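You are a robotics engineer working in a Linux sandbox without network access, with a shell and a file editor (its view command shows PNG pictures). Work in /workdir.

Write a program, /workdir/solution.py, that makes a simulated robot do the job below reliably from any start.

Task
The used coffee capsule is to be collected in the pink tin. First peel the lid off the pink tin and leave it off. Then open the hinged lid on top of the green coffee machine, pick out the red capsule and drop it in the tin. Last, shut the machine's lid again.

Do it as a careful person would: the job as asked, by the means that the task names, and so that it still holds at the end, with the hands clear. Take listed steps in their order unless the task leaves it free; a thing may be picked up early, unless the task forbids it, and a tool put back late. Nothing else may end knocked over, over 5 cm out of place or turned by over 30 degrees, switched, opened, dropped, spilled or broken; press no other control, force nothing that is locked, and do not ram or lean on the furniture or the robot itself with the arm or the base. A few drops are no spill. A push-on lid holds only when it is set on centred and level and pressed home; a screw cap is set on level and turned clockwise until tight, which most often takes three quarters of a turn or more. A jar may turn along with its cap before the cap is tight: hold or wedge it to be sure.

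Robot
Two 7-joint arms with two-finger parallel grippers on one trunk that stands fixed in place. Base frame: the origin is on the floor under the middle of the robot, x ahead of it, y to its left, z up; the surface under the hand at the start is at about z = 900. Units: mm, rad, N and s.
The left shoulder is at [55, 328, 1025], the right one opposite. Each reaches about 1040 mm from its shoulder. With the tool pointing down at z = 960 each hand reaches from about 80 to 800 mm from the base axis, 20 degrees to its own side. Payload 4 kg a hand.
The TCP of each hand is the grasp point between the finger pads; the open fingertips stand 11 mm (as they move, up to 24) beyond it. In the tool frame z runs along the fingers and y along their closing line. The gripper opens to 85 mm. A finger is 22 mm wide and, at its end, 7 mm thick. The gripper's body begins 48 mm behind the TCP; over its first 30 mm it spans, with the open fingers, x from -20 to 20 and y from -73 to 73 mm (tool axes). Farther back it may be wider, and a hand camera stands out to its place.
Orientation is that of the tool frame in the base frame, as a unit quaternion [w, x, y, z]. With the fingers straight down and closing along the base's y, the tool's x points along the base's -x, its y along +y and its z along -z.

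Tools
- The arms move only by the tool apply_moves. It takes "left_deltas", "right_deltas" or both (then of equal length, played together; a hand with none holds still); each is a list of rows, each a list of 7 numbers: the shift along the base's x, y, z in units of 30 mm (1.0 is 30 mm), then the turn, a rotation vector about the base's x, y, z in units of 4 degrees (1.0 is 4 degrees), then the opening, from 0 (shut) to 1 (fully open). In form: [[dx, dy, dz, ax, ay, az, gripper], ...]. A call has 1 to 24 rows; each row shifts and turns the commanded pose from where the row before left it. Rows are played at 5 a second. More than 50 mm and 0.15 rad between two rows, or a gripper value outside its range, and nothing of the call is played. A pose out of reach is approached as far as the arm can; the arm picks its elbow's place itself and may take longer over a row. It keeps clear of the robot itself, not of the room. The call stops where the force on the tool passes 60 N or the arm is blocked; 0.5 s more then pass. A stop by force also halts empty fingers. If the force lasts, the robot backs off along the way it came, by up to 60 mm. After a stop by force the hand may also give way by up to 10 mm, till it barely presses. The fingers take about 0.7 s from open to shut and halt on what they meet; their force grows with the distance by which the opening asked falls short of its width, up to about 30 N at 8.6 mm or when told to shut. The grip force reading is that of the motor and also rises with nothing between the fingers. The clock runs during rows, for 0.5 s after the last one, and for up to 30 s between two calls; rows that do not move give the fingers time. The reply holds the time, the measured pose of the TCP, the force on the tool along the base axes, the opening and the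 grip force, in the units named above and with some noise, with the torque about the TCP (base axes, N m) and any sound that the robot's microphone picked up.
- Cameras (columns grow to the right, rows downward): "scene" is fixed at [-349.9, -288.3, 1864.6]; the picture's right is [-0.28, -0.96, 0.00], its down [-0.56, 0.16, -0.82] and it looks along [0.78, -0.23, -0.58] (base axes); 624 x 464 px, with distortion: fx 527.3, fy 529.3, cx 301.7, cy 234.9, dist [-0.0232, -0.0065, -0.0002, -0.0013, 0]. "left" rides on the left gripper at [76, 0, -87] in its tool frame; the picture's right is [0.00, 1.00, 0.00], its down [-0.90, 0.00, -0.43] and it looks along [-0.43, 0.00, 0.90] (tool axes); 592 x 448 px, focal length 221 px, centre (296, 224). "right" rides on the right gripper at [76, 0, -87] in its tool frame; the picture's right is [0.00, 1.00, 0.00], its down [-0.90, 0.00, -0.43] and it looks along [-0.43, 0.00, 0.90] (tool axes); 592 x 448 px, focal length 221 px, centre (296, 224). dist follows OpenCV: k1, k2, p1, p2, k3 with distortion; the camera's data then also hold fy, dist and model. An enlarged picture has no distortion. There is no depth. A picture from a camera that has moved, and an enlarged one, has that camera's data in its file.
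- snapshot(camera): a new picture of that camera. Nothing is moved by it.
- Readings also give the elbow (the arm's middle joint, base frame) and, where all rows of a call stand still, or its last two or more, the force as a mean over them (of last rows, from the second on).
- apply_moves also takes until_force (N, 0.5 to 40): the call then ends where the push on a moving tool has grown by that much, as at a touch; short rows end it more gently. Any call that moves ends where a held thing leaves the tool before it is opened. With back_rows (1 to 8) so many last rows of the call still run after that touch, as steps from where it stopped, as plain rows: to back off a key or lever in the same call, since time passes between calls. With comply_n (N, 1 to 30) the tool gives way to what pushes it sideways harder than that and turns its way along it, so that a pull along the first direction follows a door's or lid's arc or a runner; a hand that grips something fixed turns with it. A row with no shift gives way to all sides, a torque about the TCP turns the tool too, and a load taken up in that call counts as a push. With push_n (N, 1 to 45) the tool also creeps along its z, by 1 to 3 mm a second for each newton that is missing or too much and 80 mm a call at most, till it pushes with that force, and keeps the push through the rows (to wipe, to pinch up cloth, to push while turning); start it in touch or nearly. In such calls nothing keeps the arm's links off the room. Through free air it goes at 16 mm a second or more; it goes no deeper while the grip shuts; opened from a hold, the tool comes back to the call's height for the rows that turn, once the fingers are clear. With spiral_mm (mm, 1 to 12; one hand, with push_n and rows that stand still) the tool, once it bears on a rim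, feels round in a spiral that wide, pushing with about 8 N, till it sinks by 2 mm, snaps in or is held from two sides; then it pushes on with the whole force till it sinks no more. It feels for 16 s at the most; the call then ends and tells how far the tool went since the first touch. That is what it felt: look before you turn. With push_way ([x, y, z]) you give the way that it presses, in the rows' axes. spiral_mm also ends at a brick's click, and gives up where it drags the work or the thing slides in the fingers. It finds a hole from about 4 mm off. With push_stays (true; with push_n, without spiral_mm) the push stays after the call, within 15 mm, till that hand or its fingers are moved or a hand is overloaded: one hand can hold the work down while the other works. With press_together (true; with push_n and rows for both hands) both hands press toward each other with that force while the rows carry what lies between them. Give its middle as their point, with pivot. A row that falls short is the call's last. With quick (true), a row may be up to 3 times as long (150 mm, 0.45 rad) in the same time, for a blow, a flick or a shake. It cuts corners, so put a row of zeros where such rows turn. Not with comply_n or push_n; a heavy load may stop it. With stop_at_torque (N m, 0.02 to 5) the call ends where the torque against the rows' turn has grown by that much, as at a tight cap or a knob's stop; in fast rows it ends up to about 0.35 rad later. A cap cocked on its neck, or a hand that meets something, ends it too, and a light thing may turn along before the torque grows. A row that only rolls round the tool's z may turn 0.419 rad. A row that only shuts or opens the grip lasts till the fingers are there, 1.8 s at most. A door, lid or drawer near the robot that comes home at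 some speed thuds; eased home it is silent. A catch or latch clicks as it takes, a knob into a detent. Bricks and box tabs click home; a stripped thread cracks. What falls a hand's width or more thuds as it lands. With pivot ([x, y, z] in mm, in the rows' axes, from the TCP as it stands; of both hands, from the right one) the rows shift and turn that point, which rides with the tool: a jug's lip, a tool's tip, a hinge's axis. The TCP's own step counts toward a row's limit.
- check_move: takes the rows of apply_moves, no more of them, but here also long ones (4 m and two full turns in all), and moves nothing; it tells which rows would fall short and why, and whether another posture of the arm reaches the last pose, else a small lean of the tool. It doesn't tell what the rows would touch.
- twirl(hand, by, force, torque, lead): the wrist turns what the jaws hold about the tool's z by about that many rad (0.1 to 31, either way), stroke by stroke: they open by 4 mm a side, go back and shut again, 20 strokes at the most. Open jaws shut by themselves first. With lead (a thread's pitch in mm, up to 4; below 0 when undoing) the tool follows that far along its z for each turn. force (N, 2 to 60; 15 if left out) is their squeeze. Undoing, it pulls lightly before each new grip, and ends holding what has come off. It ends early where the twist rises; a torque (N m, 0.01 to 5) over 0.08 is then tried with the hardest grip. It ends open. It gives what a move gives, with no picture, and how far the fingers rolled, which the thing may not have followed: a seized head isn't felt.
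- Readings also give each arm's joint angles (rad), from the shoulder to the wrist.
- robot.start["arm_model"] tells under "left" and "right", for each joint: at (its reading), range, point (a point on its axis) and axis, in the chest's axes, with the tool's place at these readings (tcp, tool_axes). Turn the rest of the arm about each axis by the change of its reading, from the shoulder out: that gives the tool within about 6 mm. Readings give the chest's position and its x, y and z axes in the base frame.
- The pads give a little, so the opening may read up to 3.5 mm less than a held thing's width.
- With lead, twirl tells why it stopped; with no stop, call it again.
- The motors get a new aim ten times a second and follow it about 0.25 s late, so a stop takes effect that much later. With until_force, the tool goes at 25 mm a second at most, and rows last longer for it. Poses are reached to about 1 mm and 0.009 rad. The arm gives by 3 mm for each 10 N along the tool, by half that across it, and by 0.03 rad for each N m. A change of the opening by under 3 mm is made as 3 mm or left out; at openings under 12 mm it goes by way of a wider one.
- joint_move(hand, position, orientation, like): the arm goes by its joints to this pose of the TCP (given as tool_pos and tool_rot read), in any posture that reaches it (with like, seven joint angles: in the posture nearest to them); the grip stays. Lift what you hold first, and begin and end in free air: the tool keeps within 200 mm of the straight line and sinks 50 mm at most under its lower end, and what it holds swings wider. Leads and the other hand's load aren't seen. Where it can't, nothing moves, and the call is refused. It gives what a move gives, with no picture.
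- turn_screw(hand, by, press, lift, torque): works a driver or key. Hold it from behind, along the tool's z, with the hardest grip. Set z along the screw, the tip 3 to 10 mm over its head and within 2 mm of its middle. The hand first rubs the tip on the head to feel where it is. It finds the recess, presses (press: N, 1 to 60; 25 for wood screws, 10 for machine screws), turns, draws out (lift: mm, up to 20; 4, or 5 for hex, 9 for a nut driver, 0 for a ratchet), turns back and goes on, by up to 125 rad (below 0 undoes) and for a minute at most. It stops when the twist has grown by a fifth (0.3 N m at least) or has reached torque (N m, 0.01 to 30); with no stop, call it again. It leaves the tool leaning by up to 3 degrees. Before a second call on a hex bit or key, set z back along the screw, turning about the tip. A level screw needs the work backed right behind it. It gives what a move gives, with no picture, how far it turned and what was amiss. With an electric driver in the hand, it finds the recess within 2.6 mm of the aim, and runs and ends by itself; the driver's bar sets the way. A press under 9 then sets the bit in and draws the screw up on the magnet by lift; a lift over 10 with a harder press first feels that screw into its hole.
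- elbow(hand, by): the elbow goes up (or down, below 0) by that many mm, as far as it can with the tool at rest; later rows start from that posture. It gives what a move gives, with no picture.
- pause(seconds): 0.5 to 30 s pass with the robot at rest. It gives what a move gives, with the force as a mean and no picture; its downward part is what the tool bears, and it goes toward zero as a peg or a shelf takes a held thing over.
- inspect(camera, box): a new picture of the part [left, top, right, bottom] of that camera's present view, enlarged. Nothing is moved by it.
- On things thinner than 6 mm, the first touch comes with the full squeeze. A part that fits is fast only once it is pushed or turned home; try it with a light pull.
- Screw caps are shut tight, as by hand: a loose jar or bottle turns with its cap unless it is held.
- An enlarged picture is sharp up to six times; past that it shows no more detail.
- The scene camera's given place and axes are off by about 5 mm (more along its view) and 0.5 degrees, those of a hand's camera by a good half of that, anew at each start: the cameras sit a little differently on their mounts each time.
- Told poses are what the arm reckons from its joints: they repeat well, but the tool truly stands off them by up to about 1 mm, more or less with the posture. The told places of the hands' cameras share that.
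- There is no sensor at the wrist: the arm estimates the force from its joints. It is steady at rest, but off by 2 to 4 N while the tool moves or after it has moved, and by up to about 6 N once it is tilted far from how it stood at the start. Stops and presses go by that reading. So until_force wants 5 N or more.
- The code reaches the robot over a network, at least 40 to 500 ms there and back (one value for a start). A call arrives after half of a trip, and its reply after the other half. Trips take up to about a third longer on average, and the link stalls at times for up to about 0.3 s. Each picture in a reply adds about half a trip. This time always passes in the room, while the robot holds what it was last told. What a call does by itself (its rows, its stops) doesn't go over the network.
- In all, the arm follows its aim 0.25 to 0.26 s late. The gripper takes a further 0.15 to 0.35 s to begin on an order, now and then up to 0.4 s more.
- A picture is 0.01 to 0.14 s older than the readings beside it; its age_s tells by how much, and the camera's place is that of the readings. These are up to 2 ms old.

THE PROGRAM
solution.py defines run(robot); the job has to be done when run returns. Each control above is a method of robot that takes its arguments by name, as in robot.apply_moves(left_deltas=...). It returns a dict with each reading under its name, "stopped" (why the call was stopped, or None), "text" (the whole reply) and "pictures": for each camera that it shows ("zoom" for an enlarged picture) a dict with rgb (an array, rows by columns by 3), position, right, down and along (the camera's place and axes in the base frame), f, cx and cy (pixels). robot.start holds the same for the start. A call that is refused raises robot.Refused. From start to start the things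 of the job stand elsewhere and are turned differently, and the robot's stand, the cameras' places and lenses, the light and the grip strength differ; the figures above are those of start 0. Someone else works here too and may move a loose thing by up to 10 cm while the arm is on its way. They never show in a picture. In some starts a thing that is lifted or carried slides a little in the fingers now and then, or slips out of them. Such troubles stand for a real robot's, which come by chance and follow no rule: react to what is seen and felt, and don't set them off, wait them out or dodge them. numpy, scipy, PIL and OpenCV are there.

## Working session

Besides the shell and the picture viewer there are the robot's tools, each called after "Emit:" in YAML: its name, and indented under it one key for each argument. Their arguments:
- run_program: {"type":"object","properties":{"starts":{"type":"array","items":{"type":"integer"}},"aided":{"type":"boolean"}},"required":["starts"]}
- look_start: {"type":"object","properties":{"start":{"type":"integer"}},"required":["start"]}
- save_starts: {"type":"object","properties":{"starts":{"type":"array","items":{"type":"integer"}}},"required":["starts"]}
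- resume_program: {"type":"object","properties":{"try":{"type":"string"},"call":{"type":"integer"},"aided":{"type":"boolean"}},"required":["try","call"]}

Start 0 reads:
clock: 0.0
left_tool_pos: [373.6, 335.4, 1129.4]
left_tool_rot: [0.001, 0.0, 1.0, 0.0]
left_wrist_force: [0.0, 0.0, 0.0]
left_ft_torque: [0.0, 0.0, 0.0]
left_gripper_width: 85.1
left_finger_force: 0.0
left_joint angles: [-1.894, -0.344, -1.368, 1.569, -0.337, 1.639, -2.628]
left_elbow: [97.2, 186.9, 1419.0]
right_tool_pos: [163.6, -656.5, 1129.0]
right_tool_rot: [0.001, 0.0, 1.0, 0.0]
right_wrist_force: [0.0, 0.0, 0.0]
right_ft_torque: [0.0, 0.0, 0.0]
right_gripper_width: 85.1
right_finger_force: 0.0
right_joint angles: [-1.728, 0.091, -0.51, 1.511, 0.044, 1.552, -1.923]
right_elbow: [47.7, -363.1, 1444.1]
chest position: [0.2, 0.0, 1024.7]
chest axes: [[1.0, 0.0, 0.0], [0.0, 1.0, 0.0], [0.0, 0.0, 1.0]]
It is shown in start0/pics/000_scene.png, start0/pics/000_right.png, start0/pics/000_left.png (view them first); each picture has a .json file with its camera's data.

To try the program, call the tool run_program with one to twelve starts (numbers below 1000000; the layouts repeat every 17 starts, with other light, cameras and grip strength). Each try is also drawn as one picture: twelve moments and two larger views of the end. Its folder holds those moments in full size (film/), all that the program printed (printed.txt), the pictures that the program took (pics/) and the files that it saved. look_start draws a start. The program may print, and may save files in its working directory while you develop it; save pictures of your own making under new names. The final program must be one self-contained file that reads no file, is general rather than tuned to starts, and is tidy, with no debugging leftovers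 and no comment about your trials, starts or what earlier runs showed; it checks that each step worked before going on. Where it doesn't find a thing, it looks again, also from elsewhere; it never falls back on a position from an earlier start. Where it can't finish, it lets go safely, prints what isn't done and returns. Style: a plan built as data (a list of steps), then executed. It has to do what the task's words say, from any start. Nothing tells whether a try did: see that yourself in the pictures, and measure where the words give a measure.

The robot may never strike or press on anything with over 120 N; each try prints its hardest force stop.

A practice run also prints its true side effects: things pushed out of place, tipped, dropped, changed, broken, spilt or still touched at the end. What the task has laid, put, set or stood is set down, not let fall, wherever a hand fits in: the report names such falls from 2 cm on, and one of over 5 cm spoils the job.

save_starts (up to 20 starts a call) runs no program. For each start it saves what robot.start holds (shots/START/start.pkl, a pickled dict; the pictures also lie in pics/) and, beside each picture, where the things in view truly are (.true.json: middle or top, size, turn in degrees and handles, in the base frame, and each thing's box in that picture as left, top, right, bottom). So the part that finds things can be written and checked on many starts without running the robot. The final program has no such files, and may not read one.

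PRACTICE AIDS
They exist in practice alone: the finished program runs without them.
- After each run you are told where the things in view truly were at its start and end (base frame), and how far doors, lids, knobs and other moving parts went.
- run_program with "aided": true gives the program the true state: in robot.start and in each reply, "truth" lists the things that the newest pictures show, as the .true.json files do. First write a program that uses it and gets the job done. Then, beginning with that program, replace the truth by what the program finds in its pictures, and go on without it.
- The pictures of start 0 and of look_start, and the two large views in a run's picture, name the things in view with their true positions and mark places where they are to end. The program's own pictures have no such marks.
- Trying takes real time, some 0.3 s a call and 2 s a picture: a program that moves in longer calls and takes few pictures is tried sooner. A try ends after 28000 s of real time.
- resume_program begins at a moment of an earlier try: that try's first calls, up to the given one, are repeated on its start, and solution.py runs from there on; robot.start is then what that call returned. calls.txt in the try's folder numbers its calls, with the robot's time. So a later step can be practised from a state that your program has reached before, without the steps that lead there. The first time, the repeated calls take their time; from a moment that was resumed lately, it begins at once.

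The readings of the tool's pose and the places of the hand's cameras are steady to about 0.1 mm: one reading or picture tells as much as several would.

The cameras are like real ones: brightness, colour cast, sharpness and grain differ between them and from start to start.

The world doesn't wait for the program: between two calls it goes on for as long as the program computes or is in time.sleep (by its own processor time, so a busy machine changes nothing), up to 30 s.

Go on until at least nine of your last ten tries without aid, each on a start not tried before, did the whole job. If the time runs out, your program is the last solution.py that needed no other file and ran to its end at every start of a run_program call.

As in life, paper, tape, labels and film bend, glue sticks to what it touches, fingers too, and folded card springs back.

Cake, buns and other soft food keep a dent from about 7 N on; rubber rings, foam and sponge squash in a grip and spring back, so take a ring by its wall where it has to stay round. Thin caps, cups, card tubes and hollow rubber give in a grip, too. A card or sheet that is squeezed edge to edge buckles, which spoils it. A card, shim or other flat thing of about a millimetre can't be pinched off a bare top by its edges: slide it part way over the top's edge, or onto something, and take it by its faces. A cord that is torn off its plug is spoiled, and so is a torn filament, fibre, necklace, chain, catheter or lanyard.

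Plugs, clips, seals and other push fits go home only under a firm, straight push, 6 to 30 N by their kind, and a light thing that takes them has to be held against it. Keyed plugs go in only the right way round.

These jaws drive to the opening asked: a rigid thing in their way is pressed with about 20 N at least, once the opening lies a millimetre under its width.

```bash
cd /workdir; ls -laR . | head -50; cat start0/pics/*.json; nproc; free -g; python3 -V; python3 -c "import cv2, numpy, scipy; print(cv2.__version__, numpy.__version__, scipy.__version__)"; pip list 2>/dev/null
```

```text
.:
total 16
drwxr-xr-x  4 agent agent 4096 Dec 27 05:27 .
drwxr-xr-x 22 root  root  4096 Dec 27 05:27 ..
drwxr-xr-x  2 agent agent 4096 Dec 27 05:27 pics
drwxr-xr-x  3 agent agent 4096 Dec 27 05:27 start0

./pics:
total 8
drwxr-xr-x 2 agent agent 4096 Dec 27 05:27 .
drwxr-xr-x 4 agent agent 4096 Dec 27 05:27 ..

./start0:
total 12
drwxr-xr-x 3 agent agent 4096 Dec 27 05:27 .
drwxr-xr-x 4 agent agent 4096 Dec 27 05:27 ..
drwxr-xr-x 2 agent agent 4096 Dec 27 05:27 pics

./start0/pics:
total 1192
drwxr-xr-x 2 agent agent   4096 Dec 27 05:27 .
drwxr-xr-x 3 agent agent   4096 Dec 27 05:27 ..
-rw-r--r-- 1 agent agent    193 Jan  1  1970 000_left.json
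-rw-r--r-- 1 agent agent 374228 Jan  1  1970 000_left.png
-rw-r--r-- 1 agent agent    195 Jan  1  1970 000_right.json
-rw-r--r-- 1 agent agent 401358 Jan  1  1970 000_right.png
-rw-r--r-- 1 agent agent    279 Jan  1  1970 000_scene.json
-rw-r--r-- 1 agent agent 418945 Jan  1  1970 000_scene.png
{"position": [297.2, 334.9, 1216.1], "right": [-0.0002, 1.0, -0.0006], "down": [0.9023, 0.0004, 0.431], "along": [0.431, -0.0004, -0.9023], "f": 220.7, "cx": 296.0, "cy": 224.0, "age_s": 0.031}{"position": [87.4, -657.0, 1215.9], "right": [-0.0003, 1.0, -0.0017], "down": [0.9025, 0.0011, 0.4307], "along": [0.4307, -0.0014, -0.9025], "f": 220.7, "cx": 296.0, "cy": 224.0, "age_s": 0.047}{"position": [-349.9, -288.3, 1864.6], "right": [-0.2809, -0.9597, 0.0], "down": [-0.5559, 0.1627, -0.8151], "along": [0.7823, -0.229, -0.5793], "f": 527.3, "cx": 301.7, "cy": 234.9, "fy": 529.3, "dist": [-0.0232, -0.0065, -0.0002, -0.0013, 0], "model": "radial", "age_s": 0.039}2
               total        used        free      shared  buff/cache   available
Mem:               3           0           3           0           0           3
Swap:              0           0           0
Python 3.13.15
4.12.0 2.3.5 1.16.1
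```

View /workdir/start0/pics/000_scene.png

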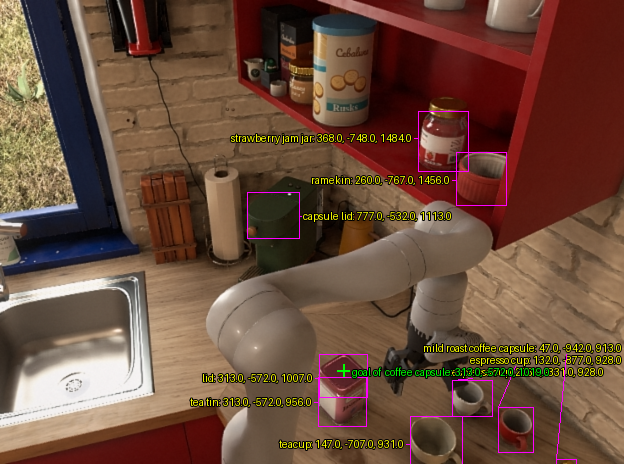

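View /workdir/start0/pics/000_left.png

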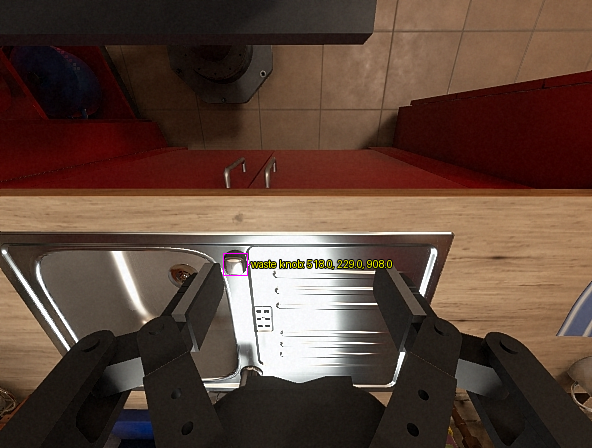

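View /workdir/start0/pics/000_right.png

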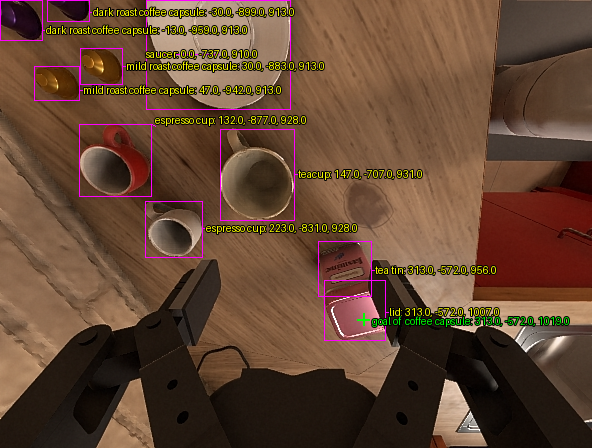

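Emit:
save_starts:
  starts: [0,1,2,3,4,5,6,7,8,9,10,11,12,13,14,15,16]

```text
shots/0: start.pkl, pics/000_scene.true.json, pics/000_right.true.json, pics/000_left.true.json
shots/1: start.pkl, pics/000_scene.true.json, pics/000_right.true.json, pics/000_left.true.json
shots/2: start.pkl, pics/000_scene.true.json, pics/000_right.true.json, pics/000_left.true.json
shots/3: start.pkl, pics/000_scene.true.json, pics/000_right.true.json, pics/000_left.true.json
shots/4: start.pkl, pics/000_scene.true.json, pics/000_right.true.json, pics/000_left.true.json
shots/5: start.pkl, pics/000_scene.true.json, pics/000_right.true.json, pics/000_left.true.json
shots/6: start.pkl, pics/000_scene.true.json, pics/000_right.true.json, pics/000_left.true.json
shots/7: start.pkl, pics/000_scene.true.json, pics/000_right.true.json, pics/000_left.true.json
shots/8: start.pkl, pics/000_scene.true.json, pics/000_right.true.json, pics/000_left.true.json
shots/9: start.pkl, pics/000_scene.true.json, pics/000_right.true.json, pics/000_left.true.json
shots/10: start.pkl, pics/000_scene.true.json, pics/000_right.true.json, pics/000_left.true.json
shots/11: start.pkl, pics/000_scene.true.json, pics/000_right.true.json, pics/000_left.true.json
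shots/12: start.pkl, pics/000_scene.true.json, pics/000_right.true.json, pics/000_left.true.json
shots/13: start.pkl, pics/000_scene.true.json, pics/000_right.true.json, pics/000_left.true.json
shots/14: start.pkl, pics/000_scene.true.json, pics/000_right.true.json, pics/000_left.true.json
shots/15: start.pkl, pics/000_scene.true.json, pics/000_right.true.json, pics/000_left.true.json
shots/16: start.pkl, pics/000_scene.true.json, pics/000_right.true.json, pics/000_left.true.json
```

Emit:
look_start:
  start: 1

```text
clock: 0.0
left_tool_pos: [373.5, 335.4, 1129.3]
left_tool_rot: [0.0, 0.0, 1.0, 0.0]
left_wrist_force: [0.0, 0.0, 0.0]
left_ft_torque: [0.0, 0.0, 0.0]
left_gripper_width: 85.3
left_finger_force: 0.1
left_joint angles: [-1.871, -0.286, -1.424, 1.567, -0.284, 1.614, -2.702]
left_elbow: [87.0, 206.9, 1427.2]
right_tool_pos: [163.6, -655.3, 1129.4]
right_tool_rot: [0.0, 0.001, 1.0, 0.0]
right_wrist_force: [0.0, 0.0, 0.0]
right_ft_torque: [0.0, 0.0, 0.0]
right_gripper_width: 85.3
right_finger_force: 0.1
right_joint angles: [-1.705, 0.087, -0.485, 1.511, 0.04, 1.553, -1.922]
right_elbow: [49.0, -363.0, 1443.9]
chest position: [0.1, -0.1, 1024.8]
chest axes: [[1.0, 0.0, 0.0], [0.0, 1.0, 0.0], [0.0, 0.0, 1.0]]
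pictures: runs/002_start1/pics/000_scene.png, runs/002_start1/pics/000_right.png, runs/002_start1/pics/000_left.png
```

```bash
cd /workdir; cat shots/0/pics/000_scene.true.json; echo; cat shots/0/pics/000_right.true.json; echo; python3 -c "
import pickle
d=pickle.load(open('shots/0/start.pkl','rb'))
for k,v in d.items():
    if k!='pictures': print(k, v)
print({k:{a:(b if a!='rgb' else b.shape) for a,b in v.items()} for k,v in d['pictures'].items()})
"
```

```text
{"time_s": 0.0, "things": [{"name": "tea tin", "centre": [313.0, -572.0, 956.0], "size": [74.0, 74.0, 113.0], "yaw": -69.0, "tilt": 0, "foot_top_z": [900.0, 1013.0], "box": [318, 377, 366, 426]}, {"name": "capsule lid", "centre": [777.0, -532.0, 1113.0], "handles": [[723.0, -475.0, 1103.0]], "moves": "turns", "axis": [0.73, 0.68, 0.0], "pivot": [820.0, -579.0, 1129.0], "now": -0.0, "shut_open": [0.0, 95.0], "box": [247, 192, 299, 238]}, {"name": "teacup", "centre": [147.0, -707.0, 931.0], "size": [112.0, 86.0, 62.0], "yaw": -154.0, "tilt": 0, "foot_top_z": [900.0, 962.0], "handles": [[100.0, -730.0, 940.0]], "box": [410, 416, 462, 469]}, {"name": "lid", "centre": [313.0, -572.0, 1007.0], "size": [82.0, 82.0, 18.0], "yaw": -69.0, "tilt": 0, "foot_top_z": [998.0, 1016.0], "box": [319, 354, 367, 397]}, {"name": "espresso cup", "centre": [223.0, -831.0, 928.0], "size": [84.0, 60.0, 56.0], "yaw": -144.0, "tilt": 0, "foot_top_z": [900.0, 956.0], "handles": [[192.0, -854.0, 937.0]], "box": [452, 380, 492, 416]}, {"name": "waste knob", "centre": [518.0, 229.0, 908.0], "handles": [[518.0, 229.0, 910.0]], "moves": "turns", "axis": [0.0, 0.0, 1.0], "pivot": [518.0, 229.0, 898.0], "now": -0.0, "shut_open": [0.0, 70.0]}, {"name": "saucer", "centre": [0.0, -737.0, 910.0], "size": [150.0, 148.0, 20.0], "yaw": -164.0, "tilt":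 0, "foot_top_z": [900.0, 920.0]}, {"name": "espresso cup", "centre": [132.0, -877.0, 928.0], "size": [84.0, 60.0, 56.0], "yaw": 166.0, "tilt": 0, "foot_top_z": [900.0, 956.0], "handles": [[95.0, -868.0, 937.0]], "box": [498, 407, 533, 452]}, {"name": "mild roast coffee capsule", "centre": [30.0, -883.0, 913.0], "size": [34.0, 34.0, 26.0], "yaw": -90.0, "tilt": 0, "foot_top_z": [900.0, 926.0]}, {"name": "ramekin", "centre": [260.0, -767.0, 1456.0], "size": [90.0, 88.0, 46.0], "yaw": -165.0, "tilt": 0, "foot_top_z": [1433.0, 1479.0], "box": [456, 152, 506, 205]}, {"name": "mild roast coffee capsule", "centre": [47.0, -942.0, 913.0], "size": [34.0, 34.0, 26.0], "yaw": -90.0, "tilt": 0, "foot_top_z": [900.0, 926.0], "box": [556, 459, 576, 476]}, {"name": "dark roast coffee capsule", "centre": [-30.0, -899.0, 913.0], "size": [34.0, 34.0, 26.0], "yaw": -90.0, "tilt": 0, "foot_top_z": [900.0, 926.0]}, {"name": "dark roast coffee capsule", "centre": [-13.0, -959.0, 913.0], "size": [34.0, 34.0, 26.0], "yaw": -90.0, "tilt": 0, "foot_top_z": [900.0, 926.0]}, {"name": "strawberry jam jar", "centre": [368.0, -748.0, 1484.0], "size": [72.0, 72.0, 103.0], "yaw": -165.0, "tilt": 0, "foot_top_z": [1433.0, 1536.0], "box": [418, 111, 468, 171]}]}
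{"time_s": 0.0, "things": [{"name": "tea tin", "centre": [313.0, -572.0, 956.0], "size": [74.0, 74.0, 113.0], "yaw": -69.0, "tilt": 0, "foot_top_z": [900.0, 1013.0], "box": [318, 241, 371, 296]}, {"name": "capsule lid", "centre": [777.0, -532.0, 1113.0], "handles": [[723.0, -475.0, 1103.0]], "moves": "turns", "axis": [0.73, 0.68, 0.0], "pivot": [820.0, -579.0, 1129.0], "now": -0.0, "shut_open": [0.0, 95.0]}, {"name": "teacup", "centre": [147.0, -707.0, 931.0], "size": [112.0, 86.0, 62.0], "yaw": -154.0, "tilt": 0, "foot_top_z": [900.0, 962.0], "handles": [[100.0, -730.0, 940.0]], "box": [220, 129, 294, 220]}, {"name": "lid", "centre": [313.0, -572.0, 1007.0], "size": [82.0, 82.0, 18.0], "yaw": -69.0, "tilt": 0, "foot_top_z": [998.0, 1016.0], "box": [324, 280, 385, 340]}, {"name": "espresso cup", "centre": [223.0, -831.0, 928.0], "size": [84.0, 60.0, 56.0], "yaw": -144.0, "tilt": 0, "foot_top_z": [900.0, 956.0], "handles": [[192.0, -854.0, 937.0]], "box": [145, 201, 202, 257]}, {"name": "waste knob", "centre": [518.0, 229.0, 908.0], "handles": [[518.0, 229.0, 910.0]], "moves": "turns", "axis": [0.0, 0.0, 1.0], "pivot": [518.0, 229.0, 898.0], "now": -0.0, "shut_open": [0.0, 70.0]}, {"name": "saucer", "centre": [0.0, -737.0, 910.0], "size": [150.0, 148.0, 20.0], "yaw": -164.0, "tilt": 0, "foot_top_z": [900.0, 920.0], "box": [146, 0, 290, 109]}, {"name": "espresso cup", "centre": [132.0, -877.0, 928.0], "size": [84.0, 60.0, 56.0], "yaw": 166.0, "tilt": 0, "foot_top_z": [900.0, 956.0], "handles": [[95.0, -868.0, 937.0]], "box": [79, 124, 151, 196]}, {"name": "mild roast coffee capsule", "centre": [30.0, -883.0, 913.0], "size": [34.0, 34.0, 26.0], "yaw": -90.0, "tilt": 0, "foot_top_z": [900.0, 926.0], "box": [80, 48, 122, 84]}, {"name": "ramekin", "centre": [260.0, -767.0, 1456.0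], "size": [90.0, 88.0, 46.0], "yaw": -165.0, "tilt": 0, "foot_top_z": [1433.0, 1479.0]}, {"name": "mild roast coffee capsule", "centre": [47.0, -942.0, 913.0], "size": [34.0, 34.0, 26.0], "yaw": -90.0, "tilt": 0, "foot_top_z": [900.0, 926.0], "box": [34, 66, 79, 100]}, {"name": "dark roast coffee capsule", "centre": [-30.0, -899.0, 913.0], "size": [34.0, 34.0, 26.0], "yaw": -90.0, "tilt": 0, "foot_top_z": [900.0, 926.0], "box": [47, 0, 89, 21]}, {"name": "dark roast coffee capsule", "centre": [-13.0, -959.0, 913.0], "size": [34.0, 34.0, 26.0], "yaw": -90.0, "tilt": 0, "foot_top_z": [900.0, 926.0], "box": [0, 0, 42, 40]}, {"name": "strawberry jam jar", "centre": [368.0, -748.0, 1484.0], "size": [72.0, 72.0, 103.0], "yaw": -165.0, "tilt": 0, "foot_top_z": [1433.0, 1536.0]}]}
stopped None
text clock: 0.0
left_tool_pos: [373.6, 335.4, 1129.4]
left_tool_rot: [0.001, 0.0, 1.0, 0.0]
left_wrist_force: [0.0, 0.0, 0.0]
left_ft_torque: [0.0, 0.0, 0.0]
left_gripper_width: 85.1
left_finger_force: 0.0
left_joint angles: [-1.894, -0.344, -1.368, 1.569, -0.337, 1.639, -2.628]
left_elbow: [97.2, 186.9, 1419.0]
right_tool_pos: [163.6, -656.5, 1129.0]
right_tool_rot: [0.001, 0.0, 1.0, 0.0]
right_wrist_force: [0.0, 0.0, 0.0]
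right_ft_torque: [0.0, 0.0, 0.0]
right_gripper_width: 85.1
right_finger_force: 0.0
right_joint angles: [-1.728, 0.091, -0.51, 1.511, 0.044, 1.552, -1.923]
right_elbow: [47.7, -363.1, 1444.1]
chest position: [0.2, 0.0, 1024.7]
chest axes: [[1.0, 0.0, 0.0], [0.0, 1.0, 0.0], [0.0, 0.0, 1.0]]
clock 0.0
left_tool_pos [373.6, 335.4, 1129.4]
left_tool_rot [0.001, 0.0, 1.0, 0.0]
left_wrist_force [0.0, 0.0, 0.0]
left_ft_torque [0.0, 0.0, 0.0]
left_gripper_width 85.1
left_finger_force 0.0
left_joint angles [-1.894, -0.344, -1.368, 1.569, -0.337, 1.639, -2.628]
left_elbow [97.2, 186.9, 1419.0]
right_tool_pos [163.6, -656.5, 1129.0]
right_tool_rot [0.001, 0.0, 1.0, 0.0]
right_wrist_force [0.0, 0.0, 0.0]
right_ft_torque [0.0, 0.0, 0.0]
right_gripper_width 85.1
right_finger_force 0.0
right_joint angles [-1.728, 0.091, -0.51, 1.511, 0.044, 1.552, -1.923]
right_elbow [47.7, -363.1, 1444.1]
chest position [0.2, 0.0, 1024.7]
chest axes [[1.0, 0.0, 0.0], [0.0, 1.0, 0.0], [0.0, 0.0, 1.0]]
arm_model {'left': {'at': [-1.89333, -0.34313, -1.36834, 1.56818, -0.3372, 1.63974, -2.62829], 'range': [[-3.05433, 3.05433], [-2.19911, 2.19911], [-3.05433, 3.05433], [0.03491, 2.53073], [-3.05433, 3.05433], [-2.04204, 2.04204], [-3.05433, 3.05433]], 'point': [[60.0, 330.0, -128.4], [54.9, 328.3, 0.0], [71.3, 259.1, 198.1], [96.8, 186.8, 394.1], [281.1, 283.6, 406.6], [373.3, 335.3, 414.1], [373.6, 335.2, 246.6]], 'axis': [[0.0, 0.0, -1.0], [-0.9484, -0.317, 0.0], [0.1067, -0.3192, 0.9417], [-0.4831, 0.8112, 0.3296], [0.8693, 0.4892, 0.0701], [-0.4904, 0.8715, -0.0003], [0.0013, 0.0003, -1.0]], 'slides': [False, False, False, False, False, False, False], 'tcp': [373.7, 335.2, 104.6], 'tool_axes': [[-1.0, 0.0007, -0.0013], [0.0007, 1.0, 0.0003], [0.0013, 0.0003, -1.0]]}, 'right': {'at': [-1.727, 0.09006, -0.50894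, 1.51058, 0.04328, 1.55125, -1.92283], 'range': [[-3.05433, 3.05433], [-2.19911, 2.19911], [-3.05433, 3.05433], [0.03491, 2.53073], [-3.05433, 3.05433], [-2.04204, 2.04204], [-3.05433, 3.05433]], 'point': [[60.0, -330.0, -128.4], [54.7, -329.2, 0.0], [45.5, -346.9, 209.5], [48.5, -363.3, 419.3], [126.3, -556.8, 415.8], [162.9, -656.1, 413.8], [163.3, -656.2, 246.3]], 'axis': [[0.0, 0.0, 1.0], [0.9878, -0.1556, 0.0], [0.014, 0.0888, -0.996], [0.9381, 0.3435, 0.0438], [-0.3445, 0.9386, 0.0185], [0.9388, 0.3446, 0.0006], [-0.0009, 0.0008, 1.0]], 'slides': [False, False, False, False, False, False, False], 'tcp': [163.4, -656.3, 104.3], 'tool_axes': [[-1.0, 0.0003, -0.0009], [0.0003, 1.0, -0.0008], [0.0009, -0.0008, -1.0]]}}
{'scene': {'position': array([-349.9, -288.3, 1864.6]), 'right': array([-0.2809, -0.9597,  0.    ]), 'down': array([-0.5559,  0.1627, -0.8151]), 'along': array([ 0.7823, -0.229 , -0.5793]), 'f': 527.3, 'cx': 301.7, 'cy': 234.9, 'fy': 529.3, 'dist': array([-0.0232, -0.0065, -0.0002, -0.0013,  0.    ]), 'model': 'radial', 'age_s': 0.039, 'rgb': (464, 624, 3)}, 'right': {'position': array([  87.4, -657. , 1215.9]), 'right': array([-3.0e-04,  1.0e+00, -1.7e-03]), 'down': array([0.9025, 0.0011, 0.4307]), 'along': array([ 0.4307, -0.0014, -0.9025]), 'f': 220.7, 'cx': 296.0, 'cy': 224.0, 'age_s': 0.047, 'rgb': (448, 592, 3)}, 'left': {'position': array([ 297.2,  334.9, 1216.1]), 'right': array([-2.e-04,  1.e+00, -6.e-04]), 'down': array([9.023e-01, 4.000e-04, 4.310e-01]), 'along': array([ 4.310e-01, -4.000e-04, -9.023e-01]), 'f': 220.7, 'cx': 296.0, 'cy': 224.0, 'age_s': 0.031, 'rgb': (448, 592, 3)}}
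```

```bash
cd /workdir; mkdir -p v; cat > mont.py <<'E'
import cv2, numpy as np, sys
def mont(ims, cols, out, labels=None):
    h=max(i.shape[0] for i in ims); w=max(i.shape[1] for i in ims)
    rows=(len(ims)+cols-1)//cols
    M=np.zeros((rows*h,cols*w,3),np.uint8)
    for k,i in enumerate(ims):
        i=i.copy()
        if labels: cv2.putText(i,str(labels[k]),(5,18),0,0.6,(0,255,255),2)
        M[k//cols*h:k//cols*h+i.shape[0],k%cols*w:k%cols*w+i.shape[1]]=i
    cv2.imwrite(out,M)
if __name__=='__main__':
    out=sys.argv[1]; cols=int(sys.argv[2]); fs=sys.argv[3:]
    mont([cv2.imread(f) for f in fs],cols,out,[f[-28:] for f in fs])
E
python3 mont.py v/a.png 3 shots/{1..9}/pics/000_scene.png; python3 mont.py v/b.png 3 shots/{10..16}/pics/000_scene.png shots/0/pics/000_scene.png
```

```text
(no output)
```

View /workdir/v/a.png

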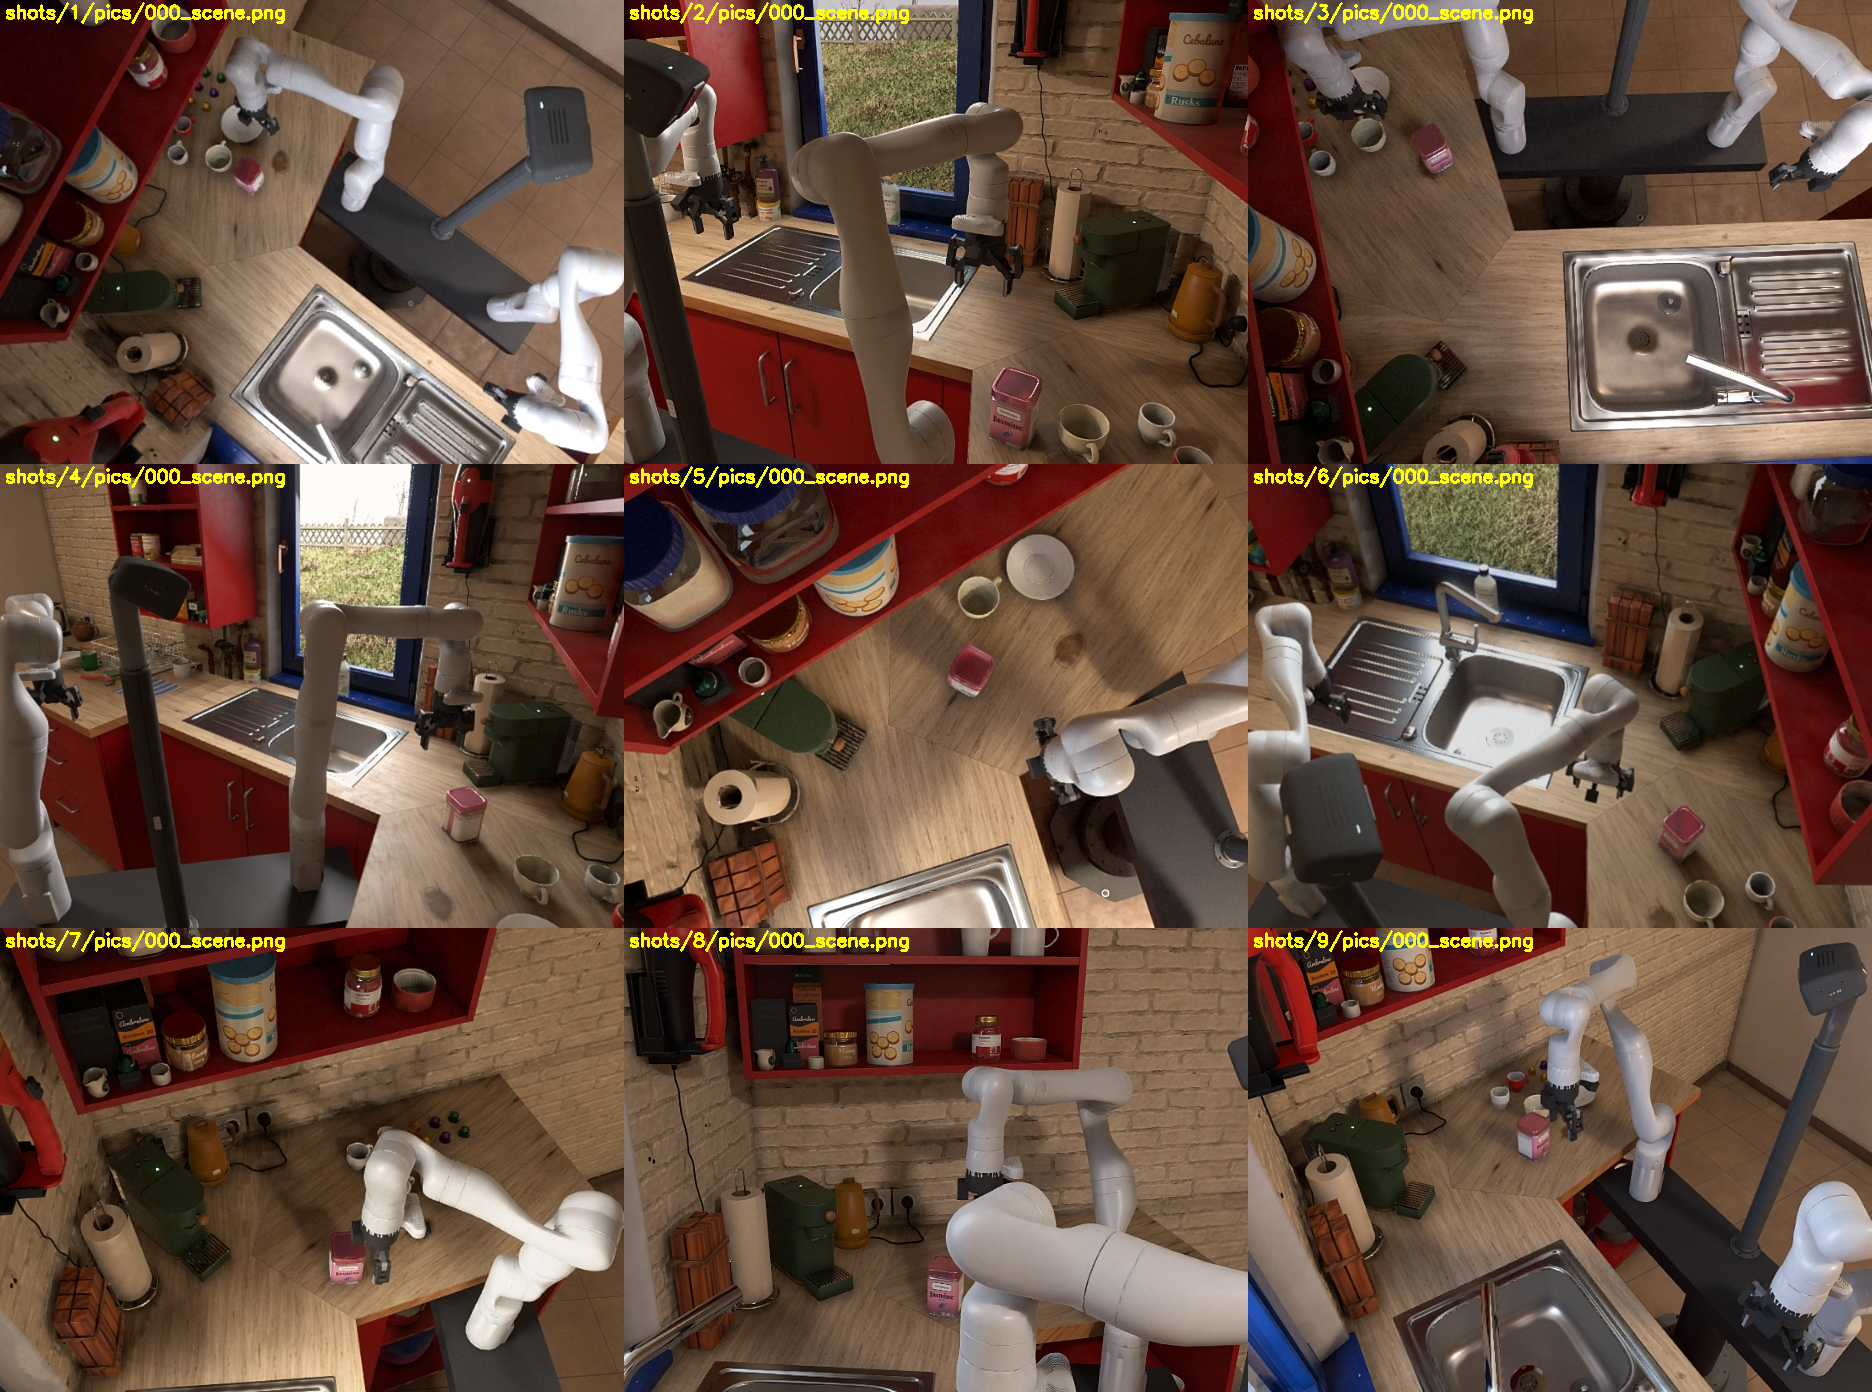

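View /workdir/v/b.png

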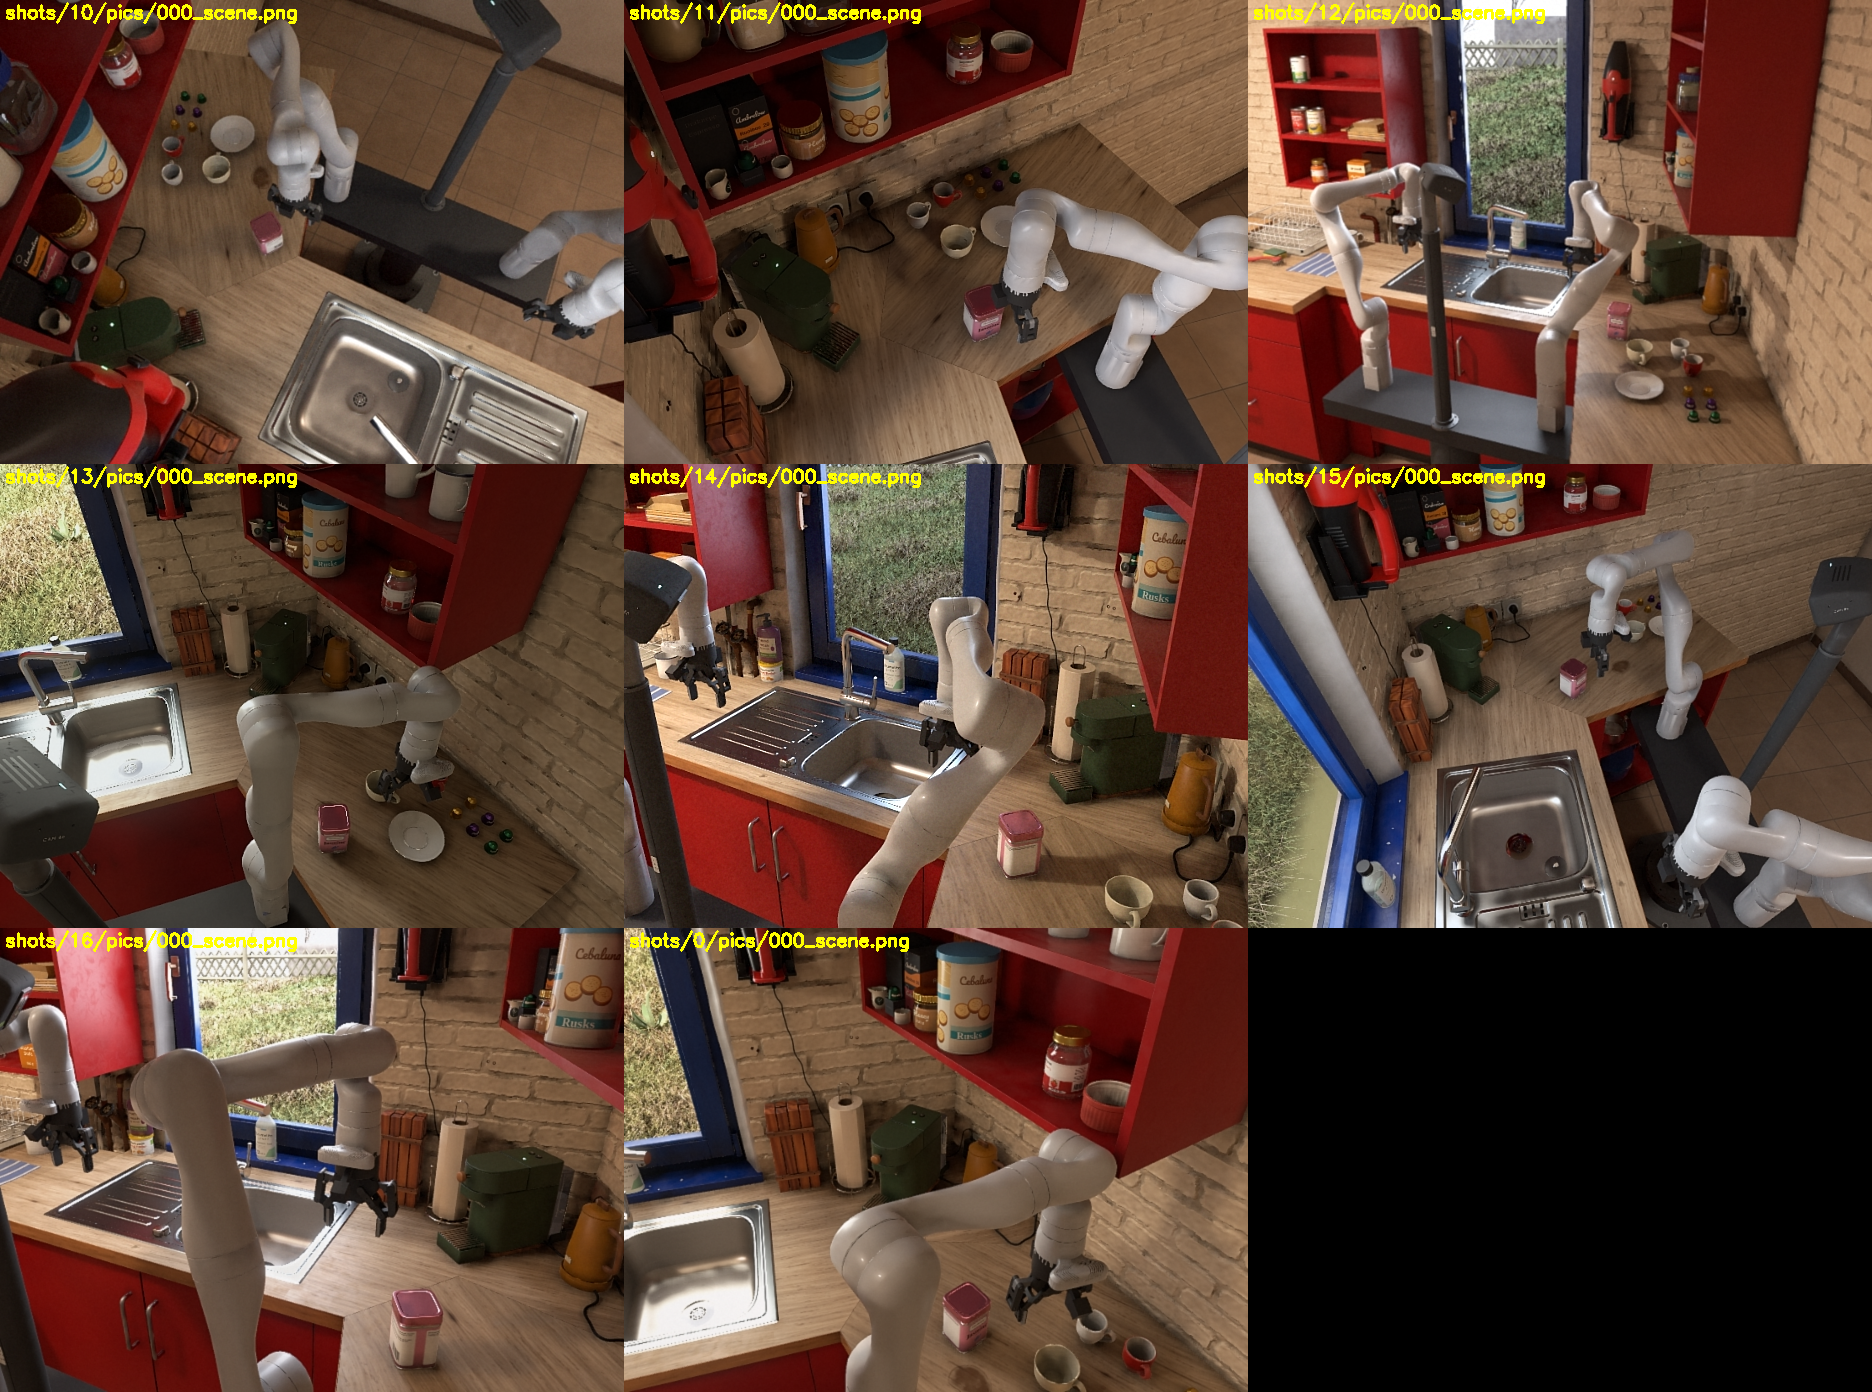

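```bash
cd /workdir; python3 -c "
import json,pickle,numpy as np
for s in range(17):
    T={}
    for c in ['scene','right','left']:
        for t in json.load(open(f'shots/{s}/pics/000_{c}.true.json'))['things']:
            T.setdefault(t['name'],t)
    d=pickle.load(open(f'shots/{s}/start.pkl','rb'))
    tin=T.get('tea tin',{}); m=T.get('capsule lid',{}); l=T.get('lid',{})
    print(s,'tin',tin.get('centre'),tin.get('yaw'),tin.get('size'),'lid',l.get('size'),l.get('yaw'),'| mach',m.get('handles'),m.get('pivot'),m.get('axis'),'| knob',T.get('waste knob',{}).get('centre'))
    print('     R',d['right_tool_pos'],d['right_tool_rot'],'L',d['left_tool_pos'],d['left_tool_rot'],d['chest position'], 'cam',d['pictures']['scene']['position'],d['pictures']['scene']['f'],d['pictures']['scene']['rgb'].shape,d['pictures']['right']['f'],d['pictures']['right']['rgb'].shape)
    print('     cup',T.get('teacup',{}).get('centre'),'saucer',T.get('saucer',{}).get('centre'),'jam',T.get('strawberry jam jar',{}).get('centre'), d['right_joint angles'])
print(set(T))
"
```

```text
0 tin [313.0, -572.0, 956.0] -69.0 [74.0, 74.0, 113.0] lid [82.0, 82.0, 18.0] -69.0 | mach [[723.0, -475.0, 1103.0]] [820.0, -579.0, 1129.0] [0.73, 0.68, 0.0] | knob [518.0, 229.0, 908.0]
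     R [163.6, -656.5, 1129.0] [0.001, 0.0, 1.0, 0.0] L [373.6, 335.4, 1129.4] [0.001, 0.0, 1.0, 0.0] [0.2, 0.0, 1024.7] cam [-349.9 -288.3 1864.6] 527.3 (464, 624, 3) 220.7 (448, 592, 3)
     cup [147.0, -707.0, 931.0] saucer [0.0, -737.0, 910.0] jam [368.0, -748.0, 1484.0] [-1.728, 0.091, -0.51, 1.511, 0.044, 1.552, -1.923]
1 tin [273.0, -632.0, 956.0] 92.0 [74.0, 74.0, 113.0] lid [82.0, 82.0, 18.0] 92.0 | mach [[673.0, -525.0, 1103.0]] [770.0, -629.0, 1129.0] [0.73, 0.68, 0.0] | knob [468.0, 179.0, 908.0]
     R [163.6, -655.3, 1129.4] [0.0, 0.001, 1.0, 0.0] L [373.5, 335.4, 1129.3] [0.0, 0.0, 1.0, 0.0] [0.1, -0.1, 1024.8] cam [ 535.9 -190.  2284.1] 422.5 (464, 624, 3) 220.7 (448, 592, 3)
     cup [276.0, -757.0, 931.0] saucer [129.0, -787.0, 910.0] jam [318.0, -798.0, 1484.0] [-1.705, 0.087, -0.485, 1.511, 0.04, 1.553, -1.922]
2 tin [254.0, -440.0, 956.0] -97.0 [74.0, 74.0, 113.0] lid [82.0, 82.0, 18.0] -97.0 | mach [[723.0, -475.0, 1103.0]] [820.0, -579.0, 1129.0] [0.73, 0.68, 0.0] | knob [518.0, 229.0, 908.0]
     R [373.3, -335.7, 1129.0] [0.0, 0.0, 1.0, 0.001] L [373.5, 335.3, 1129.4] [0.0, 0.0, 1.0, 0.0] [-0.1, 0.0, 1024.9] cam [-473.6 -555.2 1619. ] 511.2 (464, 624, 3) 220.7 (448, 592, 3)
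     cup [253.0, -566.0, 931.0] saucer None jam None [-1.881, -0.312, -1.396, 1.569, -0.309, 1.627, -2.665]
3 tin [184.0, -525.0, 956.0] 121.0 [74.0, 74.0, 113.0] lid [82.0, 82.0, 18.0] 121.0 | mach [[723.0, -475.0, 1103.0]] [820.0, -579.0, 1129.0] [0.73, 0.68, 0.0] | knob [518.0, 229.0, 908.0]
     R [174.4, -658.1, 1129.1] [0.0, 0.0, 1.0, 0.0] L [373.9, 336.4, 1129.4] [0.001, -0.001, 1.0, 0.001] [0.0, -0.1, 1024.9] cam [ 784.3 -232.8 2230.6] 522.0 (464, 624, 3) 220.7 (448, 592, 3)
     cup [120.0, -707.0, 931.0] saucer [-27.0, -737.0, 910.0] jam [368.0, -748.0, 1484.0] [-0.634, 0.077, 0.672, 1.527, -0.047, 1.555, -1.838]
4 tin [-11.0, -721.0, 956.0] 9.0 [74.0, 74.0, 113.0] lid [82.0, 82.0, 18.0] 9.0 | mach [[211.0, -882.0, 1103.0]] [206.0, -1024.0, 1129.0] [1.0, -0.03, 0.0] | knob None
     R [62.3, -673.0, 1129.1] [0.0, -0.001, 1.0, 0.0] L [373.8, 335.3, 1129.2] [0.0, 0.0, 1.0, 0.0] [-0.0, -0.1, 1024.9] cam [-786.4 -177.7 1649.1] 421.2 (464, 624, 3) 220.7 (448, 592, 3)
     cup [-221.0, -779.0, 931.0] saucer None jam None [-1.696, 0.073, -0.14, 1.517, 0.01, 1.552, -1.585]
5 tin [438.0, -554.0, 956.0] 44.0 [74.0, 74.0, 113.0] lid [82.0, 82.0, 18.0] 44.0 | mach [[723.0, -475.0, 1103.0]] [820.0, -579.0, 1129.0] [0.73, 0.68, 0.0] | knob [518.0, 229.0, 908.0]
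     R [373.6, -335.8, 1129.5] [0.0, 0.0, 1.0, 0.001] L [374.0, 334.5, 1129.0] [0.0, 0.0, 1.0, -0.001] [0.1, 0.1, 1024.9] cam [ 598.1 -363.4 2225.5] 613.9 (464, 624, 3) 220.7 (448, 592, 3)
     cup [362.0, -707.0, 931.0] saucer None jam None [1.408, -0.131, 1.295, 1.621, 0.124, 1.555, 3.025]
6 tin [406.0, -542.0, 956.0] -124.0 [74.0, 74.0, 113.0] lid [82.0, 82.0, 18.0] -124.0 | mach [[723.0, -475.0, 1103.0]] [820.0, -579.0, 1129.0] [0.73, 0.68, 0.0] | knob [518.0, 229.0, 908.0]
     R [373.4, -335.3, 1129.2] [0.0, 0.0, 1.0, 0.0] L [374.0, 335.2, 1129.7] [0.001, 0.0, 1.0, 0.0] [-0.1, -0.0, 1024.8] cam [-312.8 -427.  2302.8] 613.9 (464, 624, 3) 220.7 (448, 592, 3)
     cup [253.0, -624.0, 931.0] saucer None jam None [-1.881, -0.312, -1.398, 1.569, -0.309, 1.627, -2.665]
7 tin [409.0, -442.0, 956.0] 179.0 [74.0, 74.0, 113.0] lid [82.0, 82.0, 18.0] 179.0 | mach [[723.0, -475.0, 1103.0]] [820.0, -579.0, 1129.0] [0.73, 0.68, 0.0] | knob [518.0, 229.0, 908.0]
     R [373.2, -336.1, 1129.0] [0.0, 0.001, 1.0, 0.001] L [373.7, 335.4, 1129.0] [0.0, -0.001, 1.0, -0.001] [-0.1, 0.0, 1024.7] cam [ 562.1  283.5 2199.6] 613.9 (464, 624, 3) 220.7 (448, 592, 3)
     cup [253.0, -650.0, 931.0] saucer None jam None [-1.89, -0.326, -1.382, 1.569, -0.323, 1.634, -2.648]
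8 tin [451.0, -428.0, 956.0] 168.0 [74.0, 74.0, 113.0] lid [82.0, 82.0, 18.0] 168.0 | mach [[723.0, -475.0, 1103.0]] [820.0, -579.0, 1129.0] [0.73, 0.68, 0.0] | knob [518.0, 229.0, 908.0]
     R [373.5, -335.7, 1129.9] [0.001, 0.001, 1.0, -0.002] L [373.9, 335.8, 1128.9] [0.001, -0.001, 1.0, 0.0] [0.0, -0.1, 1024.8] cam [ 407.1  823.2 1657.1] 613.9 (464, 624, 3) 220.7 (448, 592, 3)
     cup [253.0, -606.0, 931.0] saucer None jam None [1.824, -0.485, 1.218, 1.62, 0.463, 1.689, 2.55]
9 tin [356.0, -520.0, 956.0] -159.0 [74.0, 74.0, 113.0] lid [82.0, 82.0, 18.0] -159.0 | mach [[723.0, -475.0, 1103.0]] [820.0, -579.0, 1129.0] [0.73, 0.68, 0.0] | knob [518.0, 229.0, 908.0]
     R [373.6, -335.6, 1129.3] [0.0, 0.0, 1.0, 0.0] L [373.8, 335.7, 1129.3] [0.001, -0.001, 1.0, 0.0] [-0.2, 0.2, 1024.8] cam [ 920.6  527.5 1943.9] 519.3 (464, 624, 3) 220.7 (448, 592, 3)
     cup [253.0, -663.0, 931.0] saucer None jam None [1.826, -0.489, 1.22, 1.62, 0.461, 1.689, 2.552]
10 tin [396.0, -420.0, 956.0] 54.0 [74.0, 74.0, 113.0] lid [82.0, 82.0, 18.0] 54.0 | mach [[723.0, -475.0, 1103.0]] [820.0, -579.0, 1129.0] [0.73, 0.68, 0.0] | knob [518.0, 229.0, 908.0]
     R [373.8, -335.4, 1129.0] [0.0, 0.0, 1.0, 0.0] L [373.9, 335.5, 1129.7] [0.001, 0.0, 1.0, 0.0] [0.1, -0.0, 1024.7] cam [ 843.7  -81.7 2224.2] 463.6 (464, 624, 3) 220.7 (448, 592, 3)
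     cup [253.0, -677.0, 931.0] saucer None jam None [1.826, -0.489, 1.22, 1.621, 0.461, 1.688, 2.552]
11 tin [388.0, -465.0, 956.0] -173.0 [74.0, 74.0, 113.0] lid [82.0, 82.0, 18.0] -173.0 | mach [[723.0, -475.0, 1103.0]] [820.0, -579.0, 1129.0] [0.73, 0.68, 0.0] | knob [518.0, 229.0, 908.0]
     R [372.9, -335.0, 1129.2] [-0.001, 0.0, 1.0, 0.001] L [374.0, 335.5, 1129.4] [0.001, 0.0, 1.0, 0.0] [0.0, -0.1, 1024.8] cam [ 703.9  251.5 2193.9] 613.9 (464, 624, 3) 220.7 (448, 592, 3)
     cup [370.0, -707.0, 931.0] saucer None jam None [-1.88, -0.312, -1.396, 1.569, -0.309, 1.628, -2.665]
12 tin [412.0, -462.0, 956.0] -92.0 [74.0, 74.0, 113.0] lid [82.0, 82.0, 18.0] -92.0 | mach [[723.0, -475.0, 1103.0]] [820.0, -579.0, 1129.0] [0.73, 0.68, 0.0] | knob [518.0, 229.0, 908.0]
     R [373.7, -335.4, 1129.3] [0.001, 0.0, 1.0, 0.0] L [374.3, 336.2, 1129.4] [0.001, -0.002, 1.0, 0.0] [0.1, -0.1, 1024.8] cam [-1503.8  -889.6  2003.1] 613.9 (464, 624, 3) 220.7 (448, 592, 3)
     cup [253.0, -573.0, 931.0] saucer [106.0, -603.0, 910.0] jam None [1.824, -0.489, 1.218, 1.62, 0.461, 1.688, 2.552]
13 tin [123.0, -521.0, 956.0] -104.0 [74.0, 74.0, 113.0] lid [82.0, 82.0, 18.0] -104.0 | mach [[723.0, -475.0, 1103.0]] [820.0, -579.0, 1129.0] [0.73, 0.68, 0.0] | knob [518.0, 229.0, 908.0]
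     R [72.6, -673.1, 1129.2] [0.0, 0.0, 1.0, 0.001] L [373.2, 335.5, 1129.7] [-0.001, -0.001, 1.0, -0.002] [-0.0, 0.1, 1024.7] cam [-407. -268. 1974.] 429.7 (464, 624, 3) 220.7 (448, 592, 3)
     cup [204.0, -707.0, 931.0] saucer [57.0, -737.0, 910.0] jam None [-1.107, 0.063, 0.471, 1.532, -0.03, 1.553, -1.564]
14 tin [413.0, -470.0, 956.0] 43.0 [74.0, 74.0, 113.0] lid [82.0, 82.0, 18.0] 43.0 | mach [[723.0, -475.0, 1103.0]] [820.0, -579.0, 1129.0] [0.73, 0.68, 0.0] | knob [518.0, 229.0, 908.0]
     R [373.7, -335.3, 1129.1] [0.0, -0.001, 1.0, 0.0] L [374.1, 335.7, 1129.2] [0.001, -0.001, 1.0, 0.0] [-0.1, -0.1, 1024.8] cam [-591.8 -767.6 1773.2] 613.9 (464, 624, 3) 220.7 (448, 592, 3)
     cup [362.0, -707.0, 931.0] saucer None jam None [1.826, -0.489, 1.22, 1.621, 0.461, 1.688, 2.552]
15 tin [418.0, -453.0, 956.0] -143.0 [74.0, 74.0, 113.0] lid [82.0, 82.0, 18.0] -143.0 | mach [[723.0, -475.0, 1103.0]] [820.0, -579.0, 1129.0] [0.73, 0.68, 0.0] | knob [518.0, 229.0, 908.0]
     R [373.7, -335.3, 1129.2] [0.0, -0.001, 1.0, 0.0] L [373.6, 335.4, 1129.3] [0.0, 0.0, 1.0, 0.0] [0.1, 0.0, 1024.8] cam [ 669.3  583.1 1993.9] 414.2 (464, 624, 3) 220.7 (448, 592, 3)
     cup None saucer None jam None [1.826, -0.489, 1.22, 1.621, 0.461, 1.688, 2.553]
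16 tin [350.0, -464.0, 956.0] 118.0 [74.0, 74.0, 113.0] lid [82.0, 82.0, 18.0] 118.0 | mach [[723.0, -475.0, 1103.0]] [820.0, -579.0, 1129.0] [0.73, 0.68, 0.0] | knob [518.0, 229.0, 908.0]
     R [373.4, -336.0, 1128.8] [0.0, 0.001, 1.0, 0.001] L [373.9, 335.1, 1129.3] [0.001, 0.0, 1.0, 0.0] [0.0, 0.0, 1024.9] cam [-401.5 -578.4 1580.3] 517.9 (464, 624, 3) 220.7 (448, 592, 3)
     cup None saucer None jam None [-1.89, -0.328, -1.384, 1.569, -0.325, 1.632, -2.646]
{'capsule lid', 'tea tin', 'lid', 'waste knob'}
```

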